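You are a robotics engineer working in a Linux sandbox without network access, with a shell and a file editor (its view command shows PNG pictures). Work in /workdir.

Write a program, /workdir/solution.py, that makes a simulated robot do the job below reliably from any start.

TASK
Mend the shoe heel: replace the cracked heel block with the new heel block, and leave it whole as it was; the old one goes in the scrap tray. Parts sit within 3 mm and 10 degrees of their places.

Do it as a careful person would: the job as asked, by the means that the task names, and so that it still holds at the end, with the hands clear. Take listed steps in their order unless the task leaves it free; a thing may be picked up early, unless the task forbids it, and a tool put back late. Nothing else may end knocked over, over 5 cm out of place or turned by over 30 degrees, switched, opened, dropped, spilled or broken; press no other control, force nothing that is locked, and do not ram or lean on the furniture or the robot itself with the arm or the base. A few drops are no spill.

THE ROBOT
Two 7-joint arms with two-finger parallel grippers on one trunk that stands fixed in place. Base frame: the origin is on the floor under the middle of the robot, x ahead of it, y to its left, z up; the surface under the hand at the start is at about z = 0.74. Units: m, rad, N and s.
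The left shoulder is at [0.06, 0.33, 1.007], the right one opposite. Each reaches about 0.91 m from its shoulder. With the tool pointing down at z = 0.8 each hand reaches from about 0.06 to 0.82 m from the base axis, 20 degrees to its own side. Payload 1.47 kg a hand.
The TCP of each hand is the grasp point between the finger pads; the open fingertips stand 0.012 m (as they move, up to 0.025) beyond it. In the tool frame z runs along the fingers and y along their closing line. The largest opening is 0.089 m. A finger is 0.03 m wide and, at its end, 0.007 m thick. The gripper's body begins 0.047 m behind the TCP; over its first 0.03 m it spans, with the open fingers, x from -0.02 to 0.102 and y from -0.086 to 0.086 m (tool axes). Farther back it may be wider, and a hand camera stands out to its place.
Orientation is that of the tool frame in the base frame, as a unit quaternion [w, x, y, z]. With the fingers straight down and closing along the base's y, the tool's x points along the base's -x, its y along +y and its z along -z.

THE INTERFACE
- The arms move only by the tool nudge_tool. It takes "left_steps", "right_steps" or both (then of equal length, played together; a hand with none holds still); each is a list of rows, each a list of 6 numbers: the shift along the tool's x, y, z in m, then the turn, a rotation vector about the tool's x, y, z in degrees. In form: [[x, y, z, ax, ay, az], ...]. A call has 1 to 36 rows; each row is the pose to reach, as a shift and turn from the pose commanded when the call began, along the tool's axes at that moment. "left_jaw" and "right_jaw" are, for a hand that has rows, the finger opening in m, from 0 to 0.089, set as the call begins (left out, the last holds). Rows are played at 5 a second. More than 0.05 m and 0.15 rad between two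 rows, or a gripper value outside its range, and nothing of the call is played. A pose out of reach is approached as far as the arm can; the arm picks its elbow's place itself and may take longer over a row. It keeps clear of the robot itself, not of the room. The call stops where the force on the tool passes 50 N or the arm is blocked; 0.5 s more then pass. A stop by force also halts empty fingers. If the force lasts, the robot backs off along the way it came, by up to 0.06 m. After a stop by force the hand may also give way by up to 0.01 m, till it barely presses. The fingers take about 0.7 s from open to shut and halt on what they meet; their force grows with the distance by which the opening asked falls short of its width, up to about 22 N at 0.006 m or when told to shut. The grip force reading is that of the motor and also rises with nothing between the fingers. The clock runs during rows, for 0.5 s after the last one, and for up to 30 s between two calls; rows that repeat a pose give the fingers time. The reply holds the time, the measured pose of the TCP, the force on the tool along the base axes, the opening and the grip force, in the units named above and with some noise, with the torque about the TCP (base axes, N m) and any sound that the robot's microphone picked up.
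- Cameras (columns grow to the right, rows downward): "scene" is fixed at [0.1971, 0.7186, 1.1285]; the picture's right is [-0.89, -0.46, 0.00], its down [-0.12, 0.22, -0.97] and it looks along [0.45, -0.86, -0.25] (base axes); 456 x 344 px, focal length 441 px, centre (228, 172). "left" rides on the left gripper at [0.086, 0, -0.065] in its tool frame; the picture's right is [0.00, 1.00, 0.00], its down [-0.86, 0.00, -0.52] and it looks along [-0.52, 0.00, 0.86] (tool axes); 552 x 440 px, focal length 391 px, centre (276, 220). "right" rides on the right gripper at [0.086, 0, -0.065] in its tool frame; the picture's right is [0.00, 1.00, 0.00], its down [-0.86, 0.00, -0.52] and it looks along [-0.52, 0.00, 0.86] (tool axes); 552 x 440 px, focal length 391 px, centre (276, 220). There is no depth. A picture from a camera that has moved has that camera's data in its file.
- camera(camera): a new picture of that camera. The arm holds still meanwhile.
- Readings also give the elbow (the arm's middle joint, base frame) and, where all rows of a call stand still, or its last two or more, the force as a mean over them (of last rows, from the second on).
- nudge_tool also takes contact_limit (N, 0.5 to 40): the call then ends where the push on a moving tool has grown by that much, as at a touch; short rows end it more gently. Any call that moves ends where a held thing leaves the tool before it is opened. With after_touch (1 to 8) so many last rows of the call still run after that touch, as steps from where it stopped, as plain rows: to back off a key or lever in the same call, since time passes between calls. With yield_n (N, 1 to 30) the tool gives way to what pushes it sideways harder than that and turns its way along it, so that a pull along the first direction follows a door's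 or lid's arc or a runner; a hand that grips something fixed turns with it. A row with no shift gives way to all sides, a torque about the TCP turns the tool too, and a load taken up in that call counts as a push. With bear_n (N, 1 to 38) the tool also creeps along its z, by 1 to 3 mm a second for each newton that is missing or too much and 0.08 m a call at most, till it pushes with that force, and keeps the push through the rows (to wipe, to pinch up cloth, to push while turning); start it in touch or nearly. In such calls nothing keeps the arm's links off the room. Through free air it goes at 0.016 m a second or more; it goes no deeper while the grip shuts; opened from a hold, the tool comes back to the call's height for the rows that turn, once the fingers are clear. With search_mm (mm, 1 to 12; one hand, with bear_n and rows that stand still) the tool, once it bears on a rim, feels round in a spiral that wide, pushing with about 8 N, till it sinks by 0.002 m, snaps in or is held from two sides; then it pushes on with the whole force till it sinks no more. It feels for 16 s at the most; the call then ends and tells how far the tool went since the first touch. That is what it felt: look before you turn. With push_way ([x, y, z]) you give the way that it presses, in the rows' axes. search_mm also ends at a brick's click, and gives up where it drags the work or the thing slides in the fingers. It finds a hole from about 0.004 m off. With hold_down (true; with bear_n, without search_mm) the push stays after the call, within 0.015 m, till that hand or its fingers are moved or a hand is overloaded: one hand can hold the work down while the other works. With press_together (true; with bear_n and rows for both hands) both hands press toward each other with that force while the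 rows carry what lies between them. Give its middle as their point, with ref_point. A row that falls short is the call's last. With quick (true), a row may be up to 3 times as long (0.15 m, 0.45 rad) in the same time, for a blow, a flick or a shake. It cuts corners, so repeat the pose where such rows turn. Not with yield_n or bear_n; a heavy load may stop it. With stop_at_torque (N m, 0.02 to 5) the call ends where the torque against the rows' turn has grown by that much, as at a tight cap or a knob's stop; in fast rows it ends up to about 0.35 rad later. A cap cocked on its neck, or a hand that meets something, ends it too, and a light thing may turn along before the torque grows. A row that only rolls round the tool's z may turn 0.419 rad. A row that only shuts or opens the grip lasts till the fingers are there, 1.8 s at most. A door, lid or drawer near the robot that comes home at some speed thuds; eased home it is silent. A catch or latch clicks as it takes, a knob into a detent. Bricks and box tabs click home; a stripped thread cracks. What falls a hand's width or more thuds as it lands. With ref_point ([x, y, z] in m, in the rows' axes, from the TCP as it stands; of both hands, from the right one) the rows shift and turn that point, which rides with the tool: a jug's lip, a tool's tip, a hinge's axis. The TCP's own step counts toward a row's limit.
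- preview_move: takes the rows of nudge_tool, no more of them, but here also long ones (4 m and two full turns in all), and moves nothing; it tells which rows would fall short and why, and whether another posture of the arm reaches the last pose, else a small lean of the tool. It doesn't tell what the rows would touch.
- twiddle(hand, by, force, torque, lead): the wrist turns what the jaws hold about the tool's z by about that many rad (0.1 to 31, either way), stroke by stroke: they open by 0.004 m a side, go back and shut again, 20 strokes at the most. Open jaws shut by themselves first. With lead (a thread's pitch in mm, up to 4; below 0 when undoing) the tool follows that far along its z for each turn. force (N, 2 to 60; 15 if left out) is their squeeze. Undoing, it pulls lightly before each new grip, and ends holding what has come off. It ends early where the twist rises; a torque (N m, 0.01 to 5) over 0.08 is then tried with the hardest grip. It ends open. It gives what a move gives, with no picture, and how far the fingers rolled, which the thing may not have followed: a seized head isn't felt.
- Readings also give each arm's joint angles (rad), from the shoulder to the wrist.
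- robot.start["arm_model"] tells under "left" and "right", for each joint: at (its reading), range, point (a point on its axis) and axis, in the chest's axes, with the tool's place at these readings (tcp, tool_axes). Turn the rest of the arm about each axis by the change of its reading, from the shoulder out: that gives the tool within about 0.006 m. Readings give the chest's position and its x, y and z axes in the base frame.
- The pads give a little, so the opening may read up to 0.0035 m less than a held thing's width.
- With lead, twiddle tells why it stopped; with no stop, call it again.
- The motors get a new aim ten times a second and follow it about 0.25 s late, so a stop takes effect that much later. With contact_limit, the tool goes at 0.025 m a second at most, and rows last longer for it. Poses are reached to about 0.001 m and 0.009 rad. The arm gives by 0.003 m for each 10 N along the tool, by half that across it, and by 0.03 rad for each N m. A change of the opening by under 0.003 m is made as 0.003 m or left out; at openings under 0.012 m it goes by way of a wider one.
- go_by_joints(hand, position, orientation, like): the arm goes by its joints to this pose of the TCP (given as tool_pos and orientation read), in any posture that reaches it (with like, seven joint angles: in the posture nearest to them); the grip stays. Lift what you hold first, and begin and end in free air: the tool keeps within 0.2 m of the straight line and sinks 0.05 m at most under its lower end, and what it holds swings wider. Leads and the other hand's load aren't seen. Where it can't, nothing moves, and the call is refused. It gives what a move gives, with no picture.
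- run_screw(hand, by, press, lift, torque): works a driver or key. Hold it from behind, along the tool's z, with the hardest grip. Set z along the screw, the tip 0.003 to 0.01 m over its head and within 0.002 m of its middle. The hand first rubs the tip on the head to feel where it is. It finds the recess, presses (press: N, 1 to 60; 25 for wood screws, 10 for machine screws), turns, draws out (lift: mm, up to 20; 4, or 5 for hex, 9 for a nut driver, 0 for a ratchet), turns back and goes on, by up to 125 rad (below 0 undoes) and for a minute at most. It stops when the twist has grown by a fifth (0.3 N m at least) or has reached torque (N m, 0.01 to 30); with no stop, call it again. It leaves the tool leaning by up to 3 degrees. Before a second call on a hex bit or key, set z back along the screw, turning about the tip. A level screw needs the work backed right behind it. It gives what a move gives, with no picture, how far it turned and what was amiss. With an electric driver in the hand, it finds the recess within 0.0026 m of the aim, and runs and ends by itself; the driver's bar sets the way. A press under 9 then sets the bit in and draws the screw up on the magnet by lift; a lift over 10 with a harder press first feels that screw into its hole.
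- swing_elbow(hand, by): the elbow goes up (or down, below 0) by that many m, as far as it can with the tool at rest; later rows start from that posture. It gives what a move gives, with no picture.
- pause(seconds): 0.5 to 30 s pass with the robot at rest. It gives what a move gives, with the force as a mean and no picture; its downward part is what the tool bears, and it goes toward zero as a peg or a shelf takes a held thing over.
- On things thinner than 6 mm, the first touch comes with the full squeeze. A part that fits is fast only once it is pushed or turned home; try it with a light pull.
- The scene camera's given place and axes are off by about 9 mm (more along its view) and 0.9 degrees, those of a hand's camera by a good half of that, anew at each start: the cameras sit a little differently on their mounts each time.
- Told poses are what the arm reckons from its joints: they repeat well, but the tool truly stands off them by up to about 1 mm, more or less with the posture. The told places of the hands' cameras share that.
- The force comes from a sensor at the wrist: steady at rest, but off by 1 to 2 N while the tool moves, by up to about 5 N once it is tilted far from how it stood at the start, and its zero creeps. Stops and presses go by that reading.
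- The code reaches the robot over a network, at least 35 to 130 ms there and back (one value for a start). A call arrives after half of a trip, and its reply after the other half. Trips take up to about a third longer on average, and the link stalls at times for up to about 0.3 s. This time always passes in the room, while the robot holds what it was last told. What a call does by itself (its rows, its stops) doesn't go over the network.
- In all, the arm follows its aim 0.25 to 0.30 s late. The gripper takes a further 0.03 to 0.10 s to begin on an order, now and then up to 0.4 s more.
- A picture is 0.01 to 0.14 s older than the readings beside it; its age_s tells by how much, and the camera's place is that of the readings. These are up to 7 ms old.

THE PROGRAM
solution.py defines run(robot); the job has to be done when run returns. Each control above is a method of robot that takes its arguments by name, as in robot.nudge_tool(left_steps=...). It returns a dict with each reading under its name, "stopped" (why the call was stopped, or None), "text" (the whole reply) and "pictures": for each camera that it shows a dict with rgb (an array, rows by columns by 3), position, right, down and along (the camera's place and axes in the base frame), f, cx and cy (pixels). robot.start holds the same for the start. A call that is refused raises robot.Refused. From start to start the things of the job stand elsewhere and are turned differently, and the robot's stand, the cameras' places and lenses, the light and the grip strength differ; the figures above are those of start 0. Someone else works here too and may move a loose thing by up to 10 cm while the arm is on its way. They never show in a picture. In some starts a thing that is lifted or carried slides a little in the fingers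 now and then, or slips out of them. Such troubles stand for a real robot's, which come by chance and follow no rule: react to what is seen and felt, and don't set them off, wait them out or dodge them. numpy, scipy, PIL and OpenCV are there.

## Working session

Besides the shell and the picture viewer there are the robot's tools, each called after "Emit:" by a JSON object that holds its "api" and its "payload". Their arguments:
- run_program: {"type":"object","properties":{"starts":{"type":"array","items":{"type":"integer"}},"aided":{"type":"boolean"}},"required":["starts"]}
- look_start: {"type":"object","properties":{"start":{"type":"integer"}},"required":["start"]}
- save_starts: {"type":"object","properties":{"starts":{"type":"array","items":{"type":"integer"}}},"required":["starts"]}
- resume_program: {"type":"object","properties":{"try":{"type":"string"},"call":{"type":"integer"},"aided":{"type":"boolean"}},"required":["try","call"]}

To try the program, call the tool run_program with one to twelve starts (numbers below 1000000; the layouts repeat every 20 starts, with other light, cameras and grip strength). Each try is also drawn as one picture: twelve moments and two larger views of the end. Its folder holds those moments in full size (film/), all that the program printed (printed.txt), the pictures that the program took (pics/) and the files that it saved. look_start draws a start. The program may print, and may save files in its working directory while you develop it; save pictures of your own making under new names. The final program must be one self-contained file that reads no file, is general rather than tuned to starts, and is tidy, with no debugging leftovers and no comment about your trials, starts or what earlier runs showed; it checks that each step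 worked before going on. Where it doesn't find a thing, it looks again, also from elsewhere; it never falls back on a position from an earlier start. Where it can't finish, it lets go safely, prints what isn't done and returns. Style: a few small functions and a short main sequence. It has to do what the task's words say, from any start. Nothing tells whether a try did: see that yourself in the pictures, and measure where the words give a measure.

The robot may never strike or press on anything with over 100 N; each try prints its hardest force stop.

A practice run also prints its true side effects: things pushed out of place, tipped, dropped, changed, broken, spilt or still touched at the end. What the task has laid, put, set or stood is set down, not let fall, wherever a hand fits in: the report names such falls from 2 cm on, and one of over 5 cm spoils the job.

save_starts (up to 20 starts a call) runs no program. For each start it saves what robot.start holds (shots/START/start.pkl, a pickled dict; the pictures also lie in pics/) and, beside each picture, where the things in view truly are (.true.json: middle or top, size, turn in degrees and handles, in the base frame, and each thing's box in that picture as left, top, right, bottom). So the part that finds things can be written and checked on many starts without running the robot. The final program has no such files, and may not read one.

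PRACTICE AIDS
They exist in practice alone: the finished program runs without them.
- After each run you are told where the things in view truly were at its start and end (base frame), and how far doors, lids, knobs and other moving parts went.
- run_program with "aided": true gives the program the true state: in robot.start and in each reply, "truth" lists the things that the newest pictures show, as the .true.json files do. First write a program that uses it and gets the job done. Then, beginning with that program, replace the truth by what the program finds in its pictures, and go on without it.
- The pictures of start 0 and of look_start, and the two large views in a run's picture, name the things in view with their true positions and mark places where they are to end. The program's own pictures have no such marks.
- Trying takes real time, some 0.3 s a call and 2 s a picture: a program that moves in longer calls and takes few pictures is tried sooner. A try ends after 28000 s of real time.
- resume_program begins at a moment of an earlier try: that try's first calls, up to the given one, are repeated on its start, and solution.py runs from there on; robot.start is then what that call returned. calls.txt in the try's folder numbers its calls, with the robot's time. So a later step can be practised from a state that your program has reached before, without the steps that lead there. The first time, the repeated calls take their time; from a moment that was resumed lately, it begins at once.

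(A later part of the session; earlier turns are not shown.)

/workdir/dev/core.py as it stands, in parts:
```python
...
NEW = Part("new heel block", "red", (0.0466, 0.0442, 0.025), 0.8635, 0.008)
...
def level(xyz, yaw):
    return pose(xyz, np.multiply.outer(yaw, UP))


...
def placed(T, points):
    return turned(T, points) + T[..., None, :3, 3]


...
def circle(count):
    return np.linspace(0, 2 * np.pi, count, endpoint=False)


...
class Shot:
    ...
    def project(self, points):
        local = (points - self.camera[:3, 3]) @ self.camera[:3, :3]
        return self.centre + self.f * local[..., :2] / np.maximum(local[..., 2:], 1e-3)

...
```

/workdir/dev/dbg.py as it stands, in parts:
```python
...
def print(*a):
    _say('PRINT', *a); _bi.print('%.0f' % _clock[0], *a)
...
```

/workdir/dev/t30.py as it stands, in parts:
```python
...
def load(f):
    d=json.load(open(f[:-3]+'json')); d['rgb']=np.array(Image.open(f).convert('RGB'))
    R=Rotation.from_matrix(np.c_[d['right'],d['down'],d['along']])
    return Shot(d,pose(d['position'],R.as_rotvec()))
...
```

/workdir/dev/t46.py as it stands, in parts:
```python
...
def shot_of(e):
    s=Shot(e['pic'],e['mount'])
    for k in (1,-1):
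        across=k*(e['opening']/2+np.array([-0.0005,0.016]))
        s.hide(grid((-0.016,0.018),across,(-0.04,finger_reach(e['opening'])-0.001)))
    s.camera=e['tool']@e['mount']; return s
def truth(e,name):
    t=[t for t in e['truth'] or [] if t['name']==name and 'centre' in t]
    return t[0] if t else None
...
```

View /workdir/runs/038_start208/film.png

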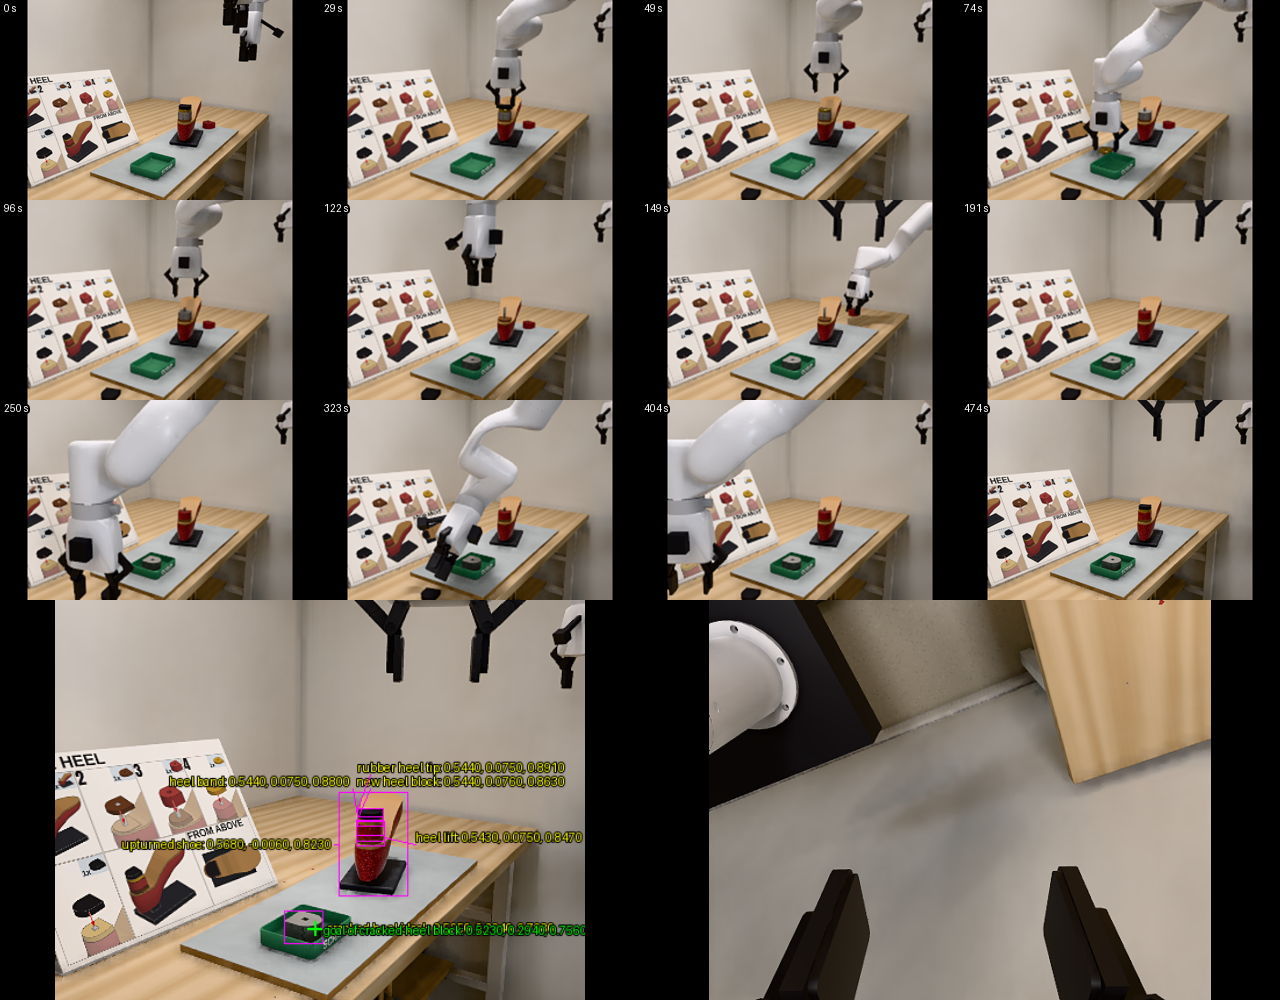

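Emit:
{"api": "run_program", "payload": {"starts": [215,216,217,218,219,220,221,222,223,224]}}

```text
start 215: the program ran to its end; ended at 243 s after 133 calls; force stops 0; side effects: none; picture: runs/039_start215/film.png
truly, at the start (base frame, m): upturned shoe middle [0.566, 0.044, 0.823], turned -110.0 degrees; heel lift middle [0.595, 0.124, 0.847], turned -110.0 degrees; new heel block middle [0.533, -0.182, 0.759], turned 103.0 degrees; heel band middle [0.595, 0.124, 0.88], turned -110.0 degrees; rubber heel tip middle [0.595, 0.124, 0.891], turned -110.0 degrees; cracked heel block middle [0.595, 0.124, 0.863], turned -110.0 degrees; scrap tray top [0.534, 0.347, 0.756], turned -86.0 degrees; scrap tray middle [0.534, 0.347, 0.764], turned -86.0 degrees; heel work board middle [0.569, 0.149, 0.746], turned -86.0 degrees
truly, at the end (base frame, m): upturned shoe middle [0.565, 0.046, 0.823], turned -108.0 degrees; heel lift middle [0.591, 0.127, 0.847], turned -108.0 degrees; new heel block middle [0.591, 0.127, 0.863], turned -109.0 degrees; heel band middle [0.591, 0.126, 0.88], turned -108.0 degrees; rubber heel tip middle [0.591, 0.127, 0.891], turned -108.0 degrees; cracked heel block middle [0.535, 0.347, 0.768], turned 5.0 degrees; scrap tray top [0.534, 0.347, 0.756], turned -86.0 degrees; scrap tray middle [0.534, 0.347, 0.764], turned -86.0 degrees
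The heel is mended.

start 216: the program ran to its end; ended at 238 s after 130 calls; force stops 0; side effects: none; picture: runs/039_start216/film.png
truly, at the start (base frame, m): upturned shoe middle [0.692, -0.052, 0.823], turned -50.0 degrees; heel lift middle [0.637, 0.012, 0.847], turned -50.0 degrees; new heel block middle [0.583, -0.23, 0.764], turned 82.0 degrees; heel band middle [0.637, 0.012, 0.88], turned -50.0 degrees; rubber heel tip middle [0.637, 0.012, 0.891], turned -50.0 degrees; cracked heel block middle [0.637, 0.012, 0.863], turned -50.0 degrees; scrap tray top [0.652, 0.243, 0.756], turned -88.0 degrees
truly, at the end (base frame, m): upturned shoe middle [0.692, -0.052, 0.823], turned -50.0 degrees; heel lift middle [0.637, 0.012, 0.847], turned -49.0 degrees; new heel block middle [0.638, 0.012, 0.863], turned -50.0 degrees; heel band middle [0.638, 0.012, 0.88], turned -49.0 degrees; rubber heel tip middle [0.637, 0.012, 0.891], turned -49.0 degrees; cracked heel block middle [0.667, 0.243, 0.768], turned 2.0 degrees; scrap tray top [0.652, 0.243, 0.756], turned -88.0 degrees
Trying again: the heel band slipped out of the fingers.
The heel is mended.

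start 217: the program ran to its end; ended at 383 s after 106 calls; force stops 0; side effects: none; picture: runs/039_start217/film.png
truly, at the start (base frame, m): upturned shoe middle [0.632, -0.099, 0.823], turned -96.0 degrees; heel lift middle [0.641, -0.015, 0.847], turned -96.0 degrees; new heel block middle [0.517, -0.344, 0.764], turned 90.0 degrees; heel band middle [0.641, -0.015, 0.88], turned -96.0 degrees; rubber heel tip middle [0.641, -0.015, 0.891], turned -96.0 degrees; cracked heel block middle [0.641, -0.015, 0.863], turned -96.0 degrees; scrap tray top [0.494, 0.002, 0.756], turned -95.0 degrees; scrap tray middle [0.494, 0.002, 0.764], turned -95.0 degrees; heel work board middle [0.6, -0.053, 0.746], turned -88.0 degrees
truly, at the end (base frame, m): upturned shoe middle [0.632, -0.099, 0.823], turned -96.0 degrees; heel lift middle [0.641, -0.014, 0.847], turned -97.0 degrees; new heel block middle [0.517, -0.344, 0.764], turned 90.0 degrees; heel band middle [0.633, -0.042, 0.866], turned -75.0 degrees; cracked heel block middle [0.641, -0.014, 0.863], turned -97.0 degrees; scrap tray top [0.494, 0.002, 0.756], turned -95.0 degrees
Trying again: the heel band slipped out of the fingers.
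Stopped: the heel band isn't to be seen. Not done: taking off the band, scrapping the cracked block, fitting the new block, putting back the band, pressing on the tip.

start 218: the program ran to its end; ended at 291 s after 160 calls; force stops 0; side effects: none; picture: runs/039_start218/film.png
truly, at the start (base frame, m): upturned shoe middle [0.648, 0.093, 0.823], turned -83.0 degrees; heel lift middle [0.638, 0.177, 0.847], turned -83.0 degrees; new heel block middle [0.646, -0.248, 0.761], turned 18.0 degrees; heel band middle [0.638, 0.176, 0.88], turned -83.0 degrees; rubber heel tip middle [0.638, 0.176, 0.891], turned -83.0 degrees; cracked heel block middle [0.638, 0.177, 0.863], turned -83.0 degrees; scrap tray top [0.57, 0.268, 0.756], turned -84.0 degrees; heel work board middle [0.611, 0.071, 0.746], turned -84.0 degrees
truly, at the end (base frame, m): upturned shoe middle [0.648, 0.093, 0.823], turned -83.0 degrees; heel lift middle [0.638, 0.176, 0.847], turned -83.0 degrees; new heel block middle [0.638, 0.177, 0.863], turned -84.0 degrees; heel band middle [0.638, 0.177, 0.88], turned -82.0 degrees; rubber heel tip middle [0.638, 0.177, 0.891], turned -82.0 degrees; cracked heel block middle [0.569, 0.267, 0.768], turned 6.0 degrees; scrap tray top [0.57, 0.268, 0.756], turned -84.0 degrees
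Trying again: the new heel block has moved.
The heel is mended.

start 219: the program ran to its end; ended at 227 s after 118 calls; force stops 0; side effects: none; picture: runs/039_start219/film.png
truly, at the start (base frame, m): upturned shoe middle [0.536, 0.048, 0.823], turned -75.0 degrees; heel lift middle [0.515, 0.129, 0.847], turned -75.0 degrees; new heel block middle [0.423, -0.203, 0.761], turned -97.0 degrees; heel band middle [0.515, 0.129, 0.88], turned -75.0 degrees; rubber heel tip middle [0.515, 0.129, 0.891], turned -75.0 degrees; cracked heel block middle [0.515, 0.129, 0.863], turned -75.0 degrees; scrap tray top [0.503, 0.32, 0.756], turned -89.0 degrees; scrap tray middle [0.503, 0.32, 0.764], turned -89.0 degrees; heel work board middle [0.527, 0.121, 0.746], turned -89.0 degrees
truly, at the end (base frame, m): upturned shoe middle [0.536, 0.048, 0.823], turned -75.0 degrees; heel lift middle [0.515, 0.13, 0.847], turned -75.0 degrees; new heel block middle [0.515, 0.129, 0.863], turned -75.0 degrees; heel band middle [0.515, 0.129, 0.88], turned -75.0 degrees; rubber heel tip middle [0.515, 0.129, 0.891], turned -74.0 degrees; cracked heel block middle [0.502, 0.32, 0.768], turned 1.0 degrees; scrap tray top [0.503, 0.32, 0.756], turned -89.0 degrees; scrap tray middle [0.503, 0.32, 0.764], turned -89.0 degrees
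The heel is mended.

start 220: the program ran to its end; ended at 270 s after 128 calls; force stops 0; side effects: none; picture: runs/039_start220/film.png
truly, at the start (base frame, m): upturned shoe middle [0.538, -0.205, 0.823], turned -88.0 degrees; heel lift middle [0.536, -0.121, 0.847], turned -88.0 degrees; new heel block middle [0.594, -0.429, 0.752], turned -160.0 degrees; heel band middle [0.536, -0.121, 0.88], turned -88.0 degrees; rubber heel tip middle [0.536, -0.121, 0.891], turned -88.0 degrees; cracked heel block middle [0.536, -0.121, 0.863], turned -88.0 degrees; scrap tray top [0.49, 0.1, 0.756], turned -85.0 degrees; scrap tray middle [0.49, 0.1, 0.764], turned -85.0 degrees; heel work board middle [0.529, -0.097, 0.746], turned -85.0 degrees
truly, at the end (base frame, m): upturned shoe middle [0.539, -0.205, 0.823], turned -88.0 degrees; heel lift middle [0.536, -0.121, 0.847], turned -88.0 degrees; new heel block middle [0.537, -0.121, 0.863], turned -88.0 degrees; heel band middle [0.537, -0.121, 0.88], turned -89.0 degrees; rubber heel tip middle [0.536, -0.121, 0.891], turned -88.0 degrees; cracked heel block middle [0.491, 0.1, 0.768], turned 5.0 degrees; scrap tray top [0.49, 0.1, 0.756], turned -85.0 degrees
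The heel is mended.

start 221: the program ran to its end; ended at 212 s after 117 calls; force stops 0; side effects: none; picture: runs/039_start221/film.png
truly, at the start (base frame, m): upturned shoe middle [0.51, -0.022, 0.823], turned -105.0 degrees; heel lift middle [0.532, 0.06, 0.847], turned -105.0 degrees; new heel block middle [0.362, -0.234, 0.761], turned 91.0 degrees; heel band middle [0.532, 0.06, 0.88], turned -105.0 degrees; rubber heel tip middle [0.532, 0.06, 0.891], turned -105.0 degrees; cracked heel block middle [0.532, 0.06, 0.863], turned -105.0 degrees; scrap tray top [0.466, 0.263, 0.756], turned -89.0 degrees; scrap tray middle [0.466, 0.263, 0.764], turned -89.0 degrees; heel work board middle [0.489, 0.064, 0.746], turned -89.0 degrees
truly, at the end (base frame, m): upturned shoe middle [0.511, -0.022, 0.823], turned -105.0 degrees; heel lift middle [0.532, 0.06, 0.847], turned -105.0 degrees; new heel block middle [0.532, 0.06, 0.863], turned -105.0 degrees; heel band middle [0.533, 0.059, 0.88], turned -105.0 degrees; rubber heel tip middle [0.532, 0.06, 0.891], turned -104.0 degrees; cracked heel block middle [0.466, 0.262, 0.768], turned 1.0 degrees; scrap tray top [0.466, 0.263, 0.756], turned -89.0 degrees; scrap tray middle [0.466, 0.263, 0.764], turned -89.0 degrees
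The heel is mended.

start 222: the program ran to its end; ended at 229 s after 122 calls; force stops 0; side effects: none; picture: runs/039_start222/film.png
truly, at the start (base frame, m): upturned shoe middle [0.623, -0.011, 0.823], turned -75.0 degrees; heel lift middle [0.602, 0.071, 0.847], turned -75.0 degrees; new heel block middle [0.53, -0.311, 0.764], turned -77.0 degrees; heel band middle [0.602, 0.07, 0.88], turned -75.0 degrees; rubber heel tip middle [0.602, 0.07, 0.891], turned -75.0 degrees; cracked heel block middle [0.602, 0.071, 0.863], turned -75.0 degrees; scrap tray top [0.576, 0.177, 0.756], turned -88.0 degrees; heel work board middle [0.603, -0.022, 0.746], turned -88.0 degrees; scrap tray middle [0.576, 0.177, 0.764], turned -88.0 degrees
truly, at the end (base frame, m): upturned shoe middle [0.624, -0.011, 0.823], turned -75.0 degrees; heel lift middle [0.602, 0.071, 0.847], turned -75.0 degrees; new heel block middle [0.602, 0.071, 0.863], turned -75.0 degrees; heel band middle [0.602, 0.07, 0.88], turned -75.0 degrees; rubber heel tip middle [0.602, 0.07, 0.891], turned -75.0 degrees; cracked heel block middle [0.578, 0.177, 0.768], turned 2.0 degrees; scrap tray top [0.576, 0.177, 0.756], turned -88.0 degrees
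The heel is mended.

start 223: the program ran to its end; ended at 263 s after 144 calls; force stops 0; side effects: none; picture: runs/039_start223/film.png
truly, at the start (base frame, m): upturned shoe middle [0.63, 0.02, 0.823], turned -89.0 degrees; heel lift middle [0.63, 0.104, 0.847], turned -89.0 degrees; new heel block middle [0.63, -0.324, 0.752], turned -52.0 degrees; heel band middle [0.63, 0.104, 0.88], turned -89.0 degrees; rubber heel tip middle [0.63, 0.104, 0.891], turned -89.0 degrees; cracked heel block middle [0.63, 0.104, 0.863], turned -89.0 degrees; scrap tray top [0.61, 0.214, 0.756], turned -91.0 degrees; heel work board middle [0.627, 0.014, 0.746], turned -91.0 degrees
truly, at the end (base frame, m): upturned shoe middle [0.631, 0.02, 0.823], turned -90.0 degrees; heel lift middle [0.63, 0.104, 0.847], turned -90.0 degrees; new heel block middle [0.63, 0.104, 0.863], turned -89.0 degrees; heel band middle [0.629, 0.104, 0.88], turned -89.0 degrees; rubber heel tip middle [0.63, 0.104, 0.891], turned -88.0 degrees; cracked heel block middle [0.614, 0.213, 0.768], turned -2.0 degrees; scrap tray top [0.61, 0.214, 0.756], turned -91.0 degrees
Trying again: the cracked heel block slipped out of the fingers.
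The heel is mended.

start 224: the program ran to its end; ended at 234 s after 128 calls; force stops 0; side effects: none; picture: runs/039_start224/film.png
truly, at the start (base frame, m): upturned shoe middle [0.685, 0.125, 0.823], turned -56.0 degrees; heel lift middle [0.638, 0.195, 0.847], turned -56.0 degrees; new heel block middle [0.681, -0.232, 0.752], turned 95.0 degrees; heel band middle [0.638, 0.195, 0.88], turned -56.0 degrees; rubber heel tip middle [0.638, 0.195, 0.891], turned -56.0 degrees; cracked heel block middle [0.638, 0.195, 0.863], turned -56.0 degrees; scrap tray top [0.673, 0.357, 0.756], turned -92.0 degrees
truly, at the end (base frame, m): upturned shoe middle [0.685, 0.125, 0.823], turned -56.0 degrees; heel lift middle [0.638, 0.195, 0.847], turned -56.0 degrees; new heel block middle [0.638, 0.195, 0.863], turned -56.0 degrees; heel band middle [0.638, 0.195, 0.88], turned -56.0 degrees; rubber heel tip middle [0.638, 0.195, 0.891], turned -56.0 degrees; cracked heel block middle [0.673, 0.357, 0.768], turned -1.0 degrees; scrap tray top [0.673, 0.357, 0.756], turned -92.0 degrees
Trying again: the new heel block slipped out of the fingers.
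The heel is mended.
```

```bash
cd /workdir && ls runs/039_start217/pics | grep png | tr '\n' ' '; sed -n 28,48p runs/039_start217/calls.txt | cut -c1-150; python3 - <<'EOF'
import glob,cv2,numpy as np
F=sorted(glob.glob('/workdir/runs/039_start217/pics/*.png')); F=[f for f in F if 'scene' not in f]
ims=[cv2.imread(f) for f in F[9:15]]
for im,f in zip(ims,F[9:15]): cv2.putText(im,f.split('/')[-1],(4,16),0,0.5,(255,0,0),2)
cv2.imwrite('/workdir/pics/m.png',np.vstack([np.hstack(ims[:3]),np.hstack(ims[3:])]))
EOF
```

```text
000_left.png 000_right.png 000_scene.png 006_right.png 012_left.png 016_left.png 023_right.png 026_right.png 032_right.png 040_right.png 043_right.png 051_right.png 053_right.png 056_right.png 059_right.png 062_right.png 064_right.png 068_right.png 070_right.png 073_right.png 079_left.png 082_left.png 088_right.png 093_left.png 098_right.png 104_left.png 110_right.png 114_right.png 116_right.png 122_left.png 127_right.png 28 51.9 s nudge_tool
29 53.5 s nudge_tool
30 58.1 s nudge_tool
31 58.3 s camera
32 59.6 s nudge_tool
33 62.9 s nudge_tool
34 62.9 s camera
35 65.1 s nudge_tool
36 67.4 s nudge_tool
37 69.0 s nudge_tool
38 70.6 s nudge_tool
39 72.0 s nudge_tool
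40 72.1 s camera
41 73.6 s nudge_tool
42 73.7 s camera
43 85.6 s nudge_tool
44 85.6 s camera
45 104.7 s nudge_tool
46 104.7 s camera
47 123.1 s nudge_tool
48 123.1 s camera
```

View /workdir/pics/m.png

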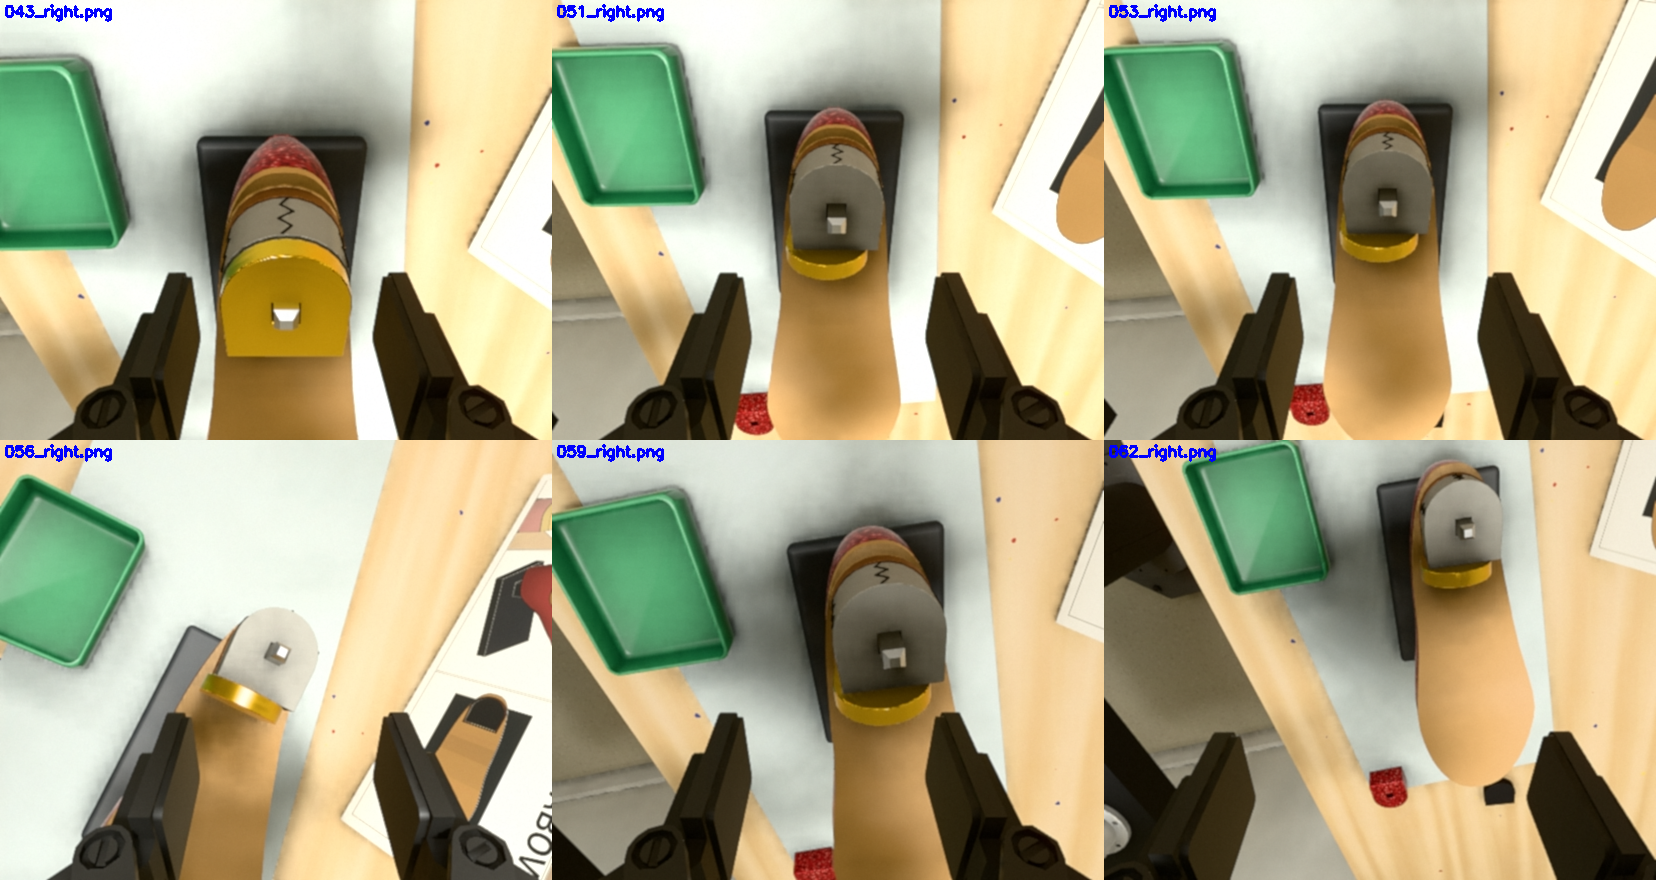

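```bash
cd /workdir && cat dev/res.py; python3 - <<'EOF'
import sys,pickle,json,glob; sys.path.insert(0,'dev')
from t46 import *
L=pickle.load(open('runs/033_start141/log.pkl','rb'))
for i in (22,23,24):
    t,h=truth(L[i],NEW.name),truth(L[i],'heel lift')
    if t and h: print(i,t,placed(inv(level((*h['centre'][:2],0),np.radians(h['yaw']))),np.array([t['centre']])).round(3))
# side view of the shoe with a candidate profile
L=pickle.load(open('runs/035_start165/log.pkl','rb')); ims=[]
for run,i in (('035_start157',7),('035_start165',2),('037_start180',2)):
    e=pickle.load(open('runs/%s/log.pkl'%run,'rb'))[i]; h=truth(e,'heel lift'); H=level((*h['centre'][:2],0),np.radians(h['yaw']))
    s=shot_of(e); im=cv2.resize(e['pic']['rgb'][...,::-1].copy(),None,fx=2,fy=2)
    x=np.arange(0.025,0.2,0.005); z=np.interp(x,(0.03,0.12),(0.843,0.893)); w=np.interp(x,(0.03,0.07,0.14,0.2),(0.023,0.022,0.035,0.02))
    for k in (1,-1):
        for p in s.project(placed(H,np.c_[x,k*w,z])): cv2.circle(im,tuple((2*p).astype(int).tolist()),2,(255,0,0),-1)
    c=(2*s.project(placed(H,np.array([(0.08,0,0.86)])))[0]).astype(int); y0=int(np.clip(c[1]-250,0,380)); x0=int(np.clip(c[0]-280,0,544)); ims.append(im[y0:y0+500,x0:x0+560])
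cv2.imwrite('pics/m.png',np.hstack(ims))
EOF
```

```text
# ---- resume harness: carry on from a state in which tip and band are off the heel
_Worker_init, _survey = Worker.__init__, Worker.survey
def _run(robot):
    real = robot.r
    start = dict(robot.start)
    _bi.print([k for k in start if not k.startswith(('left', 'right'))])
    if 'arm_model' not in start:
        start['arm_model'] = {s: {'point': [[0.06, 0.33 * g, 0.0]]} for s, g in (('left', 1), ('right', -1))}
    rep = robot.nudge_tool(left_steps=[[0, 0, -0.04 * k, 0, 0, 0] for k in (1, 2, 3, 3, 3)], left_jaw=0.089, right_steps=[[0] * 6] * 5, right_jaw=0.089)
    pics = {}; start.update(rep)
    for s in ('left', 'right'):
        rep = robot.camera(camera=s); pics[s] = rep['pictures'][s]
    start.update(rep); start['pictures'] = pics
    robot.start = start
    worker, errors = Worker(robot), (Stuck, Mishap, robot.Refused)
    init = Bench.__init__
    def bench_init(self, *a):
        init(self, *a); self.stack = [LIFT, OLD]
    Bench.__init__ = bench_init
    try:
        worker.survey()
        worker.bench.at[TIP.name] = level((0.492, 0.205, 0.7575), np.radians(-109))
        worker.bench.at[BAND.name] = level((0.48, 0.26, 0.7565), 0)
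        worker.dropped.add(BAND)
        for step in [(BAND, None), (OLD, worker.scrap), (NEW, worker.mount), (BAND, worker.mount), (TIP, worker.mount)]:
            worker.carry(*step)
        print("The heel is mended.")
    except errors as reason:
        print(f"Stopped: {reason}.")
    worker.withdraw(*errors)
22 {'name': 'new heel block', 'centre': [0.533, 0.029, 0.872], 'size': [0.047, 0.045, 0.025], 'yaw': 166.0, 'tilt': 31, 'foot_top_z': [0.85, 0.895]} [[0.031 0.009 0.872]]
23 {'name': 'new heel block', 'centre': [0.533, 0.029, 0.872], 'size': [0.047, 0.045, 0.025], 'yaw': 166.0, 'tilt': 31, 'foot_top_z': [0.85, 0.895]} [[0.031 0.009 0.872]]
24 {'name': 'new heel block', 'centre': [0.533, 0.029, 0.872], 'size': [0.047, 0.045, 0.025], 'yaw': 166.0, 'tilt': 31, 'foot_top_z': [0.85, 0.895]} [[0.031 0.009 0.872]]
```

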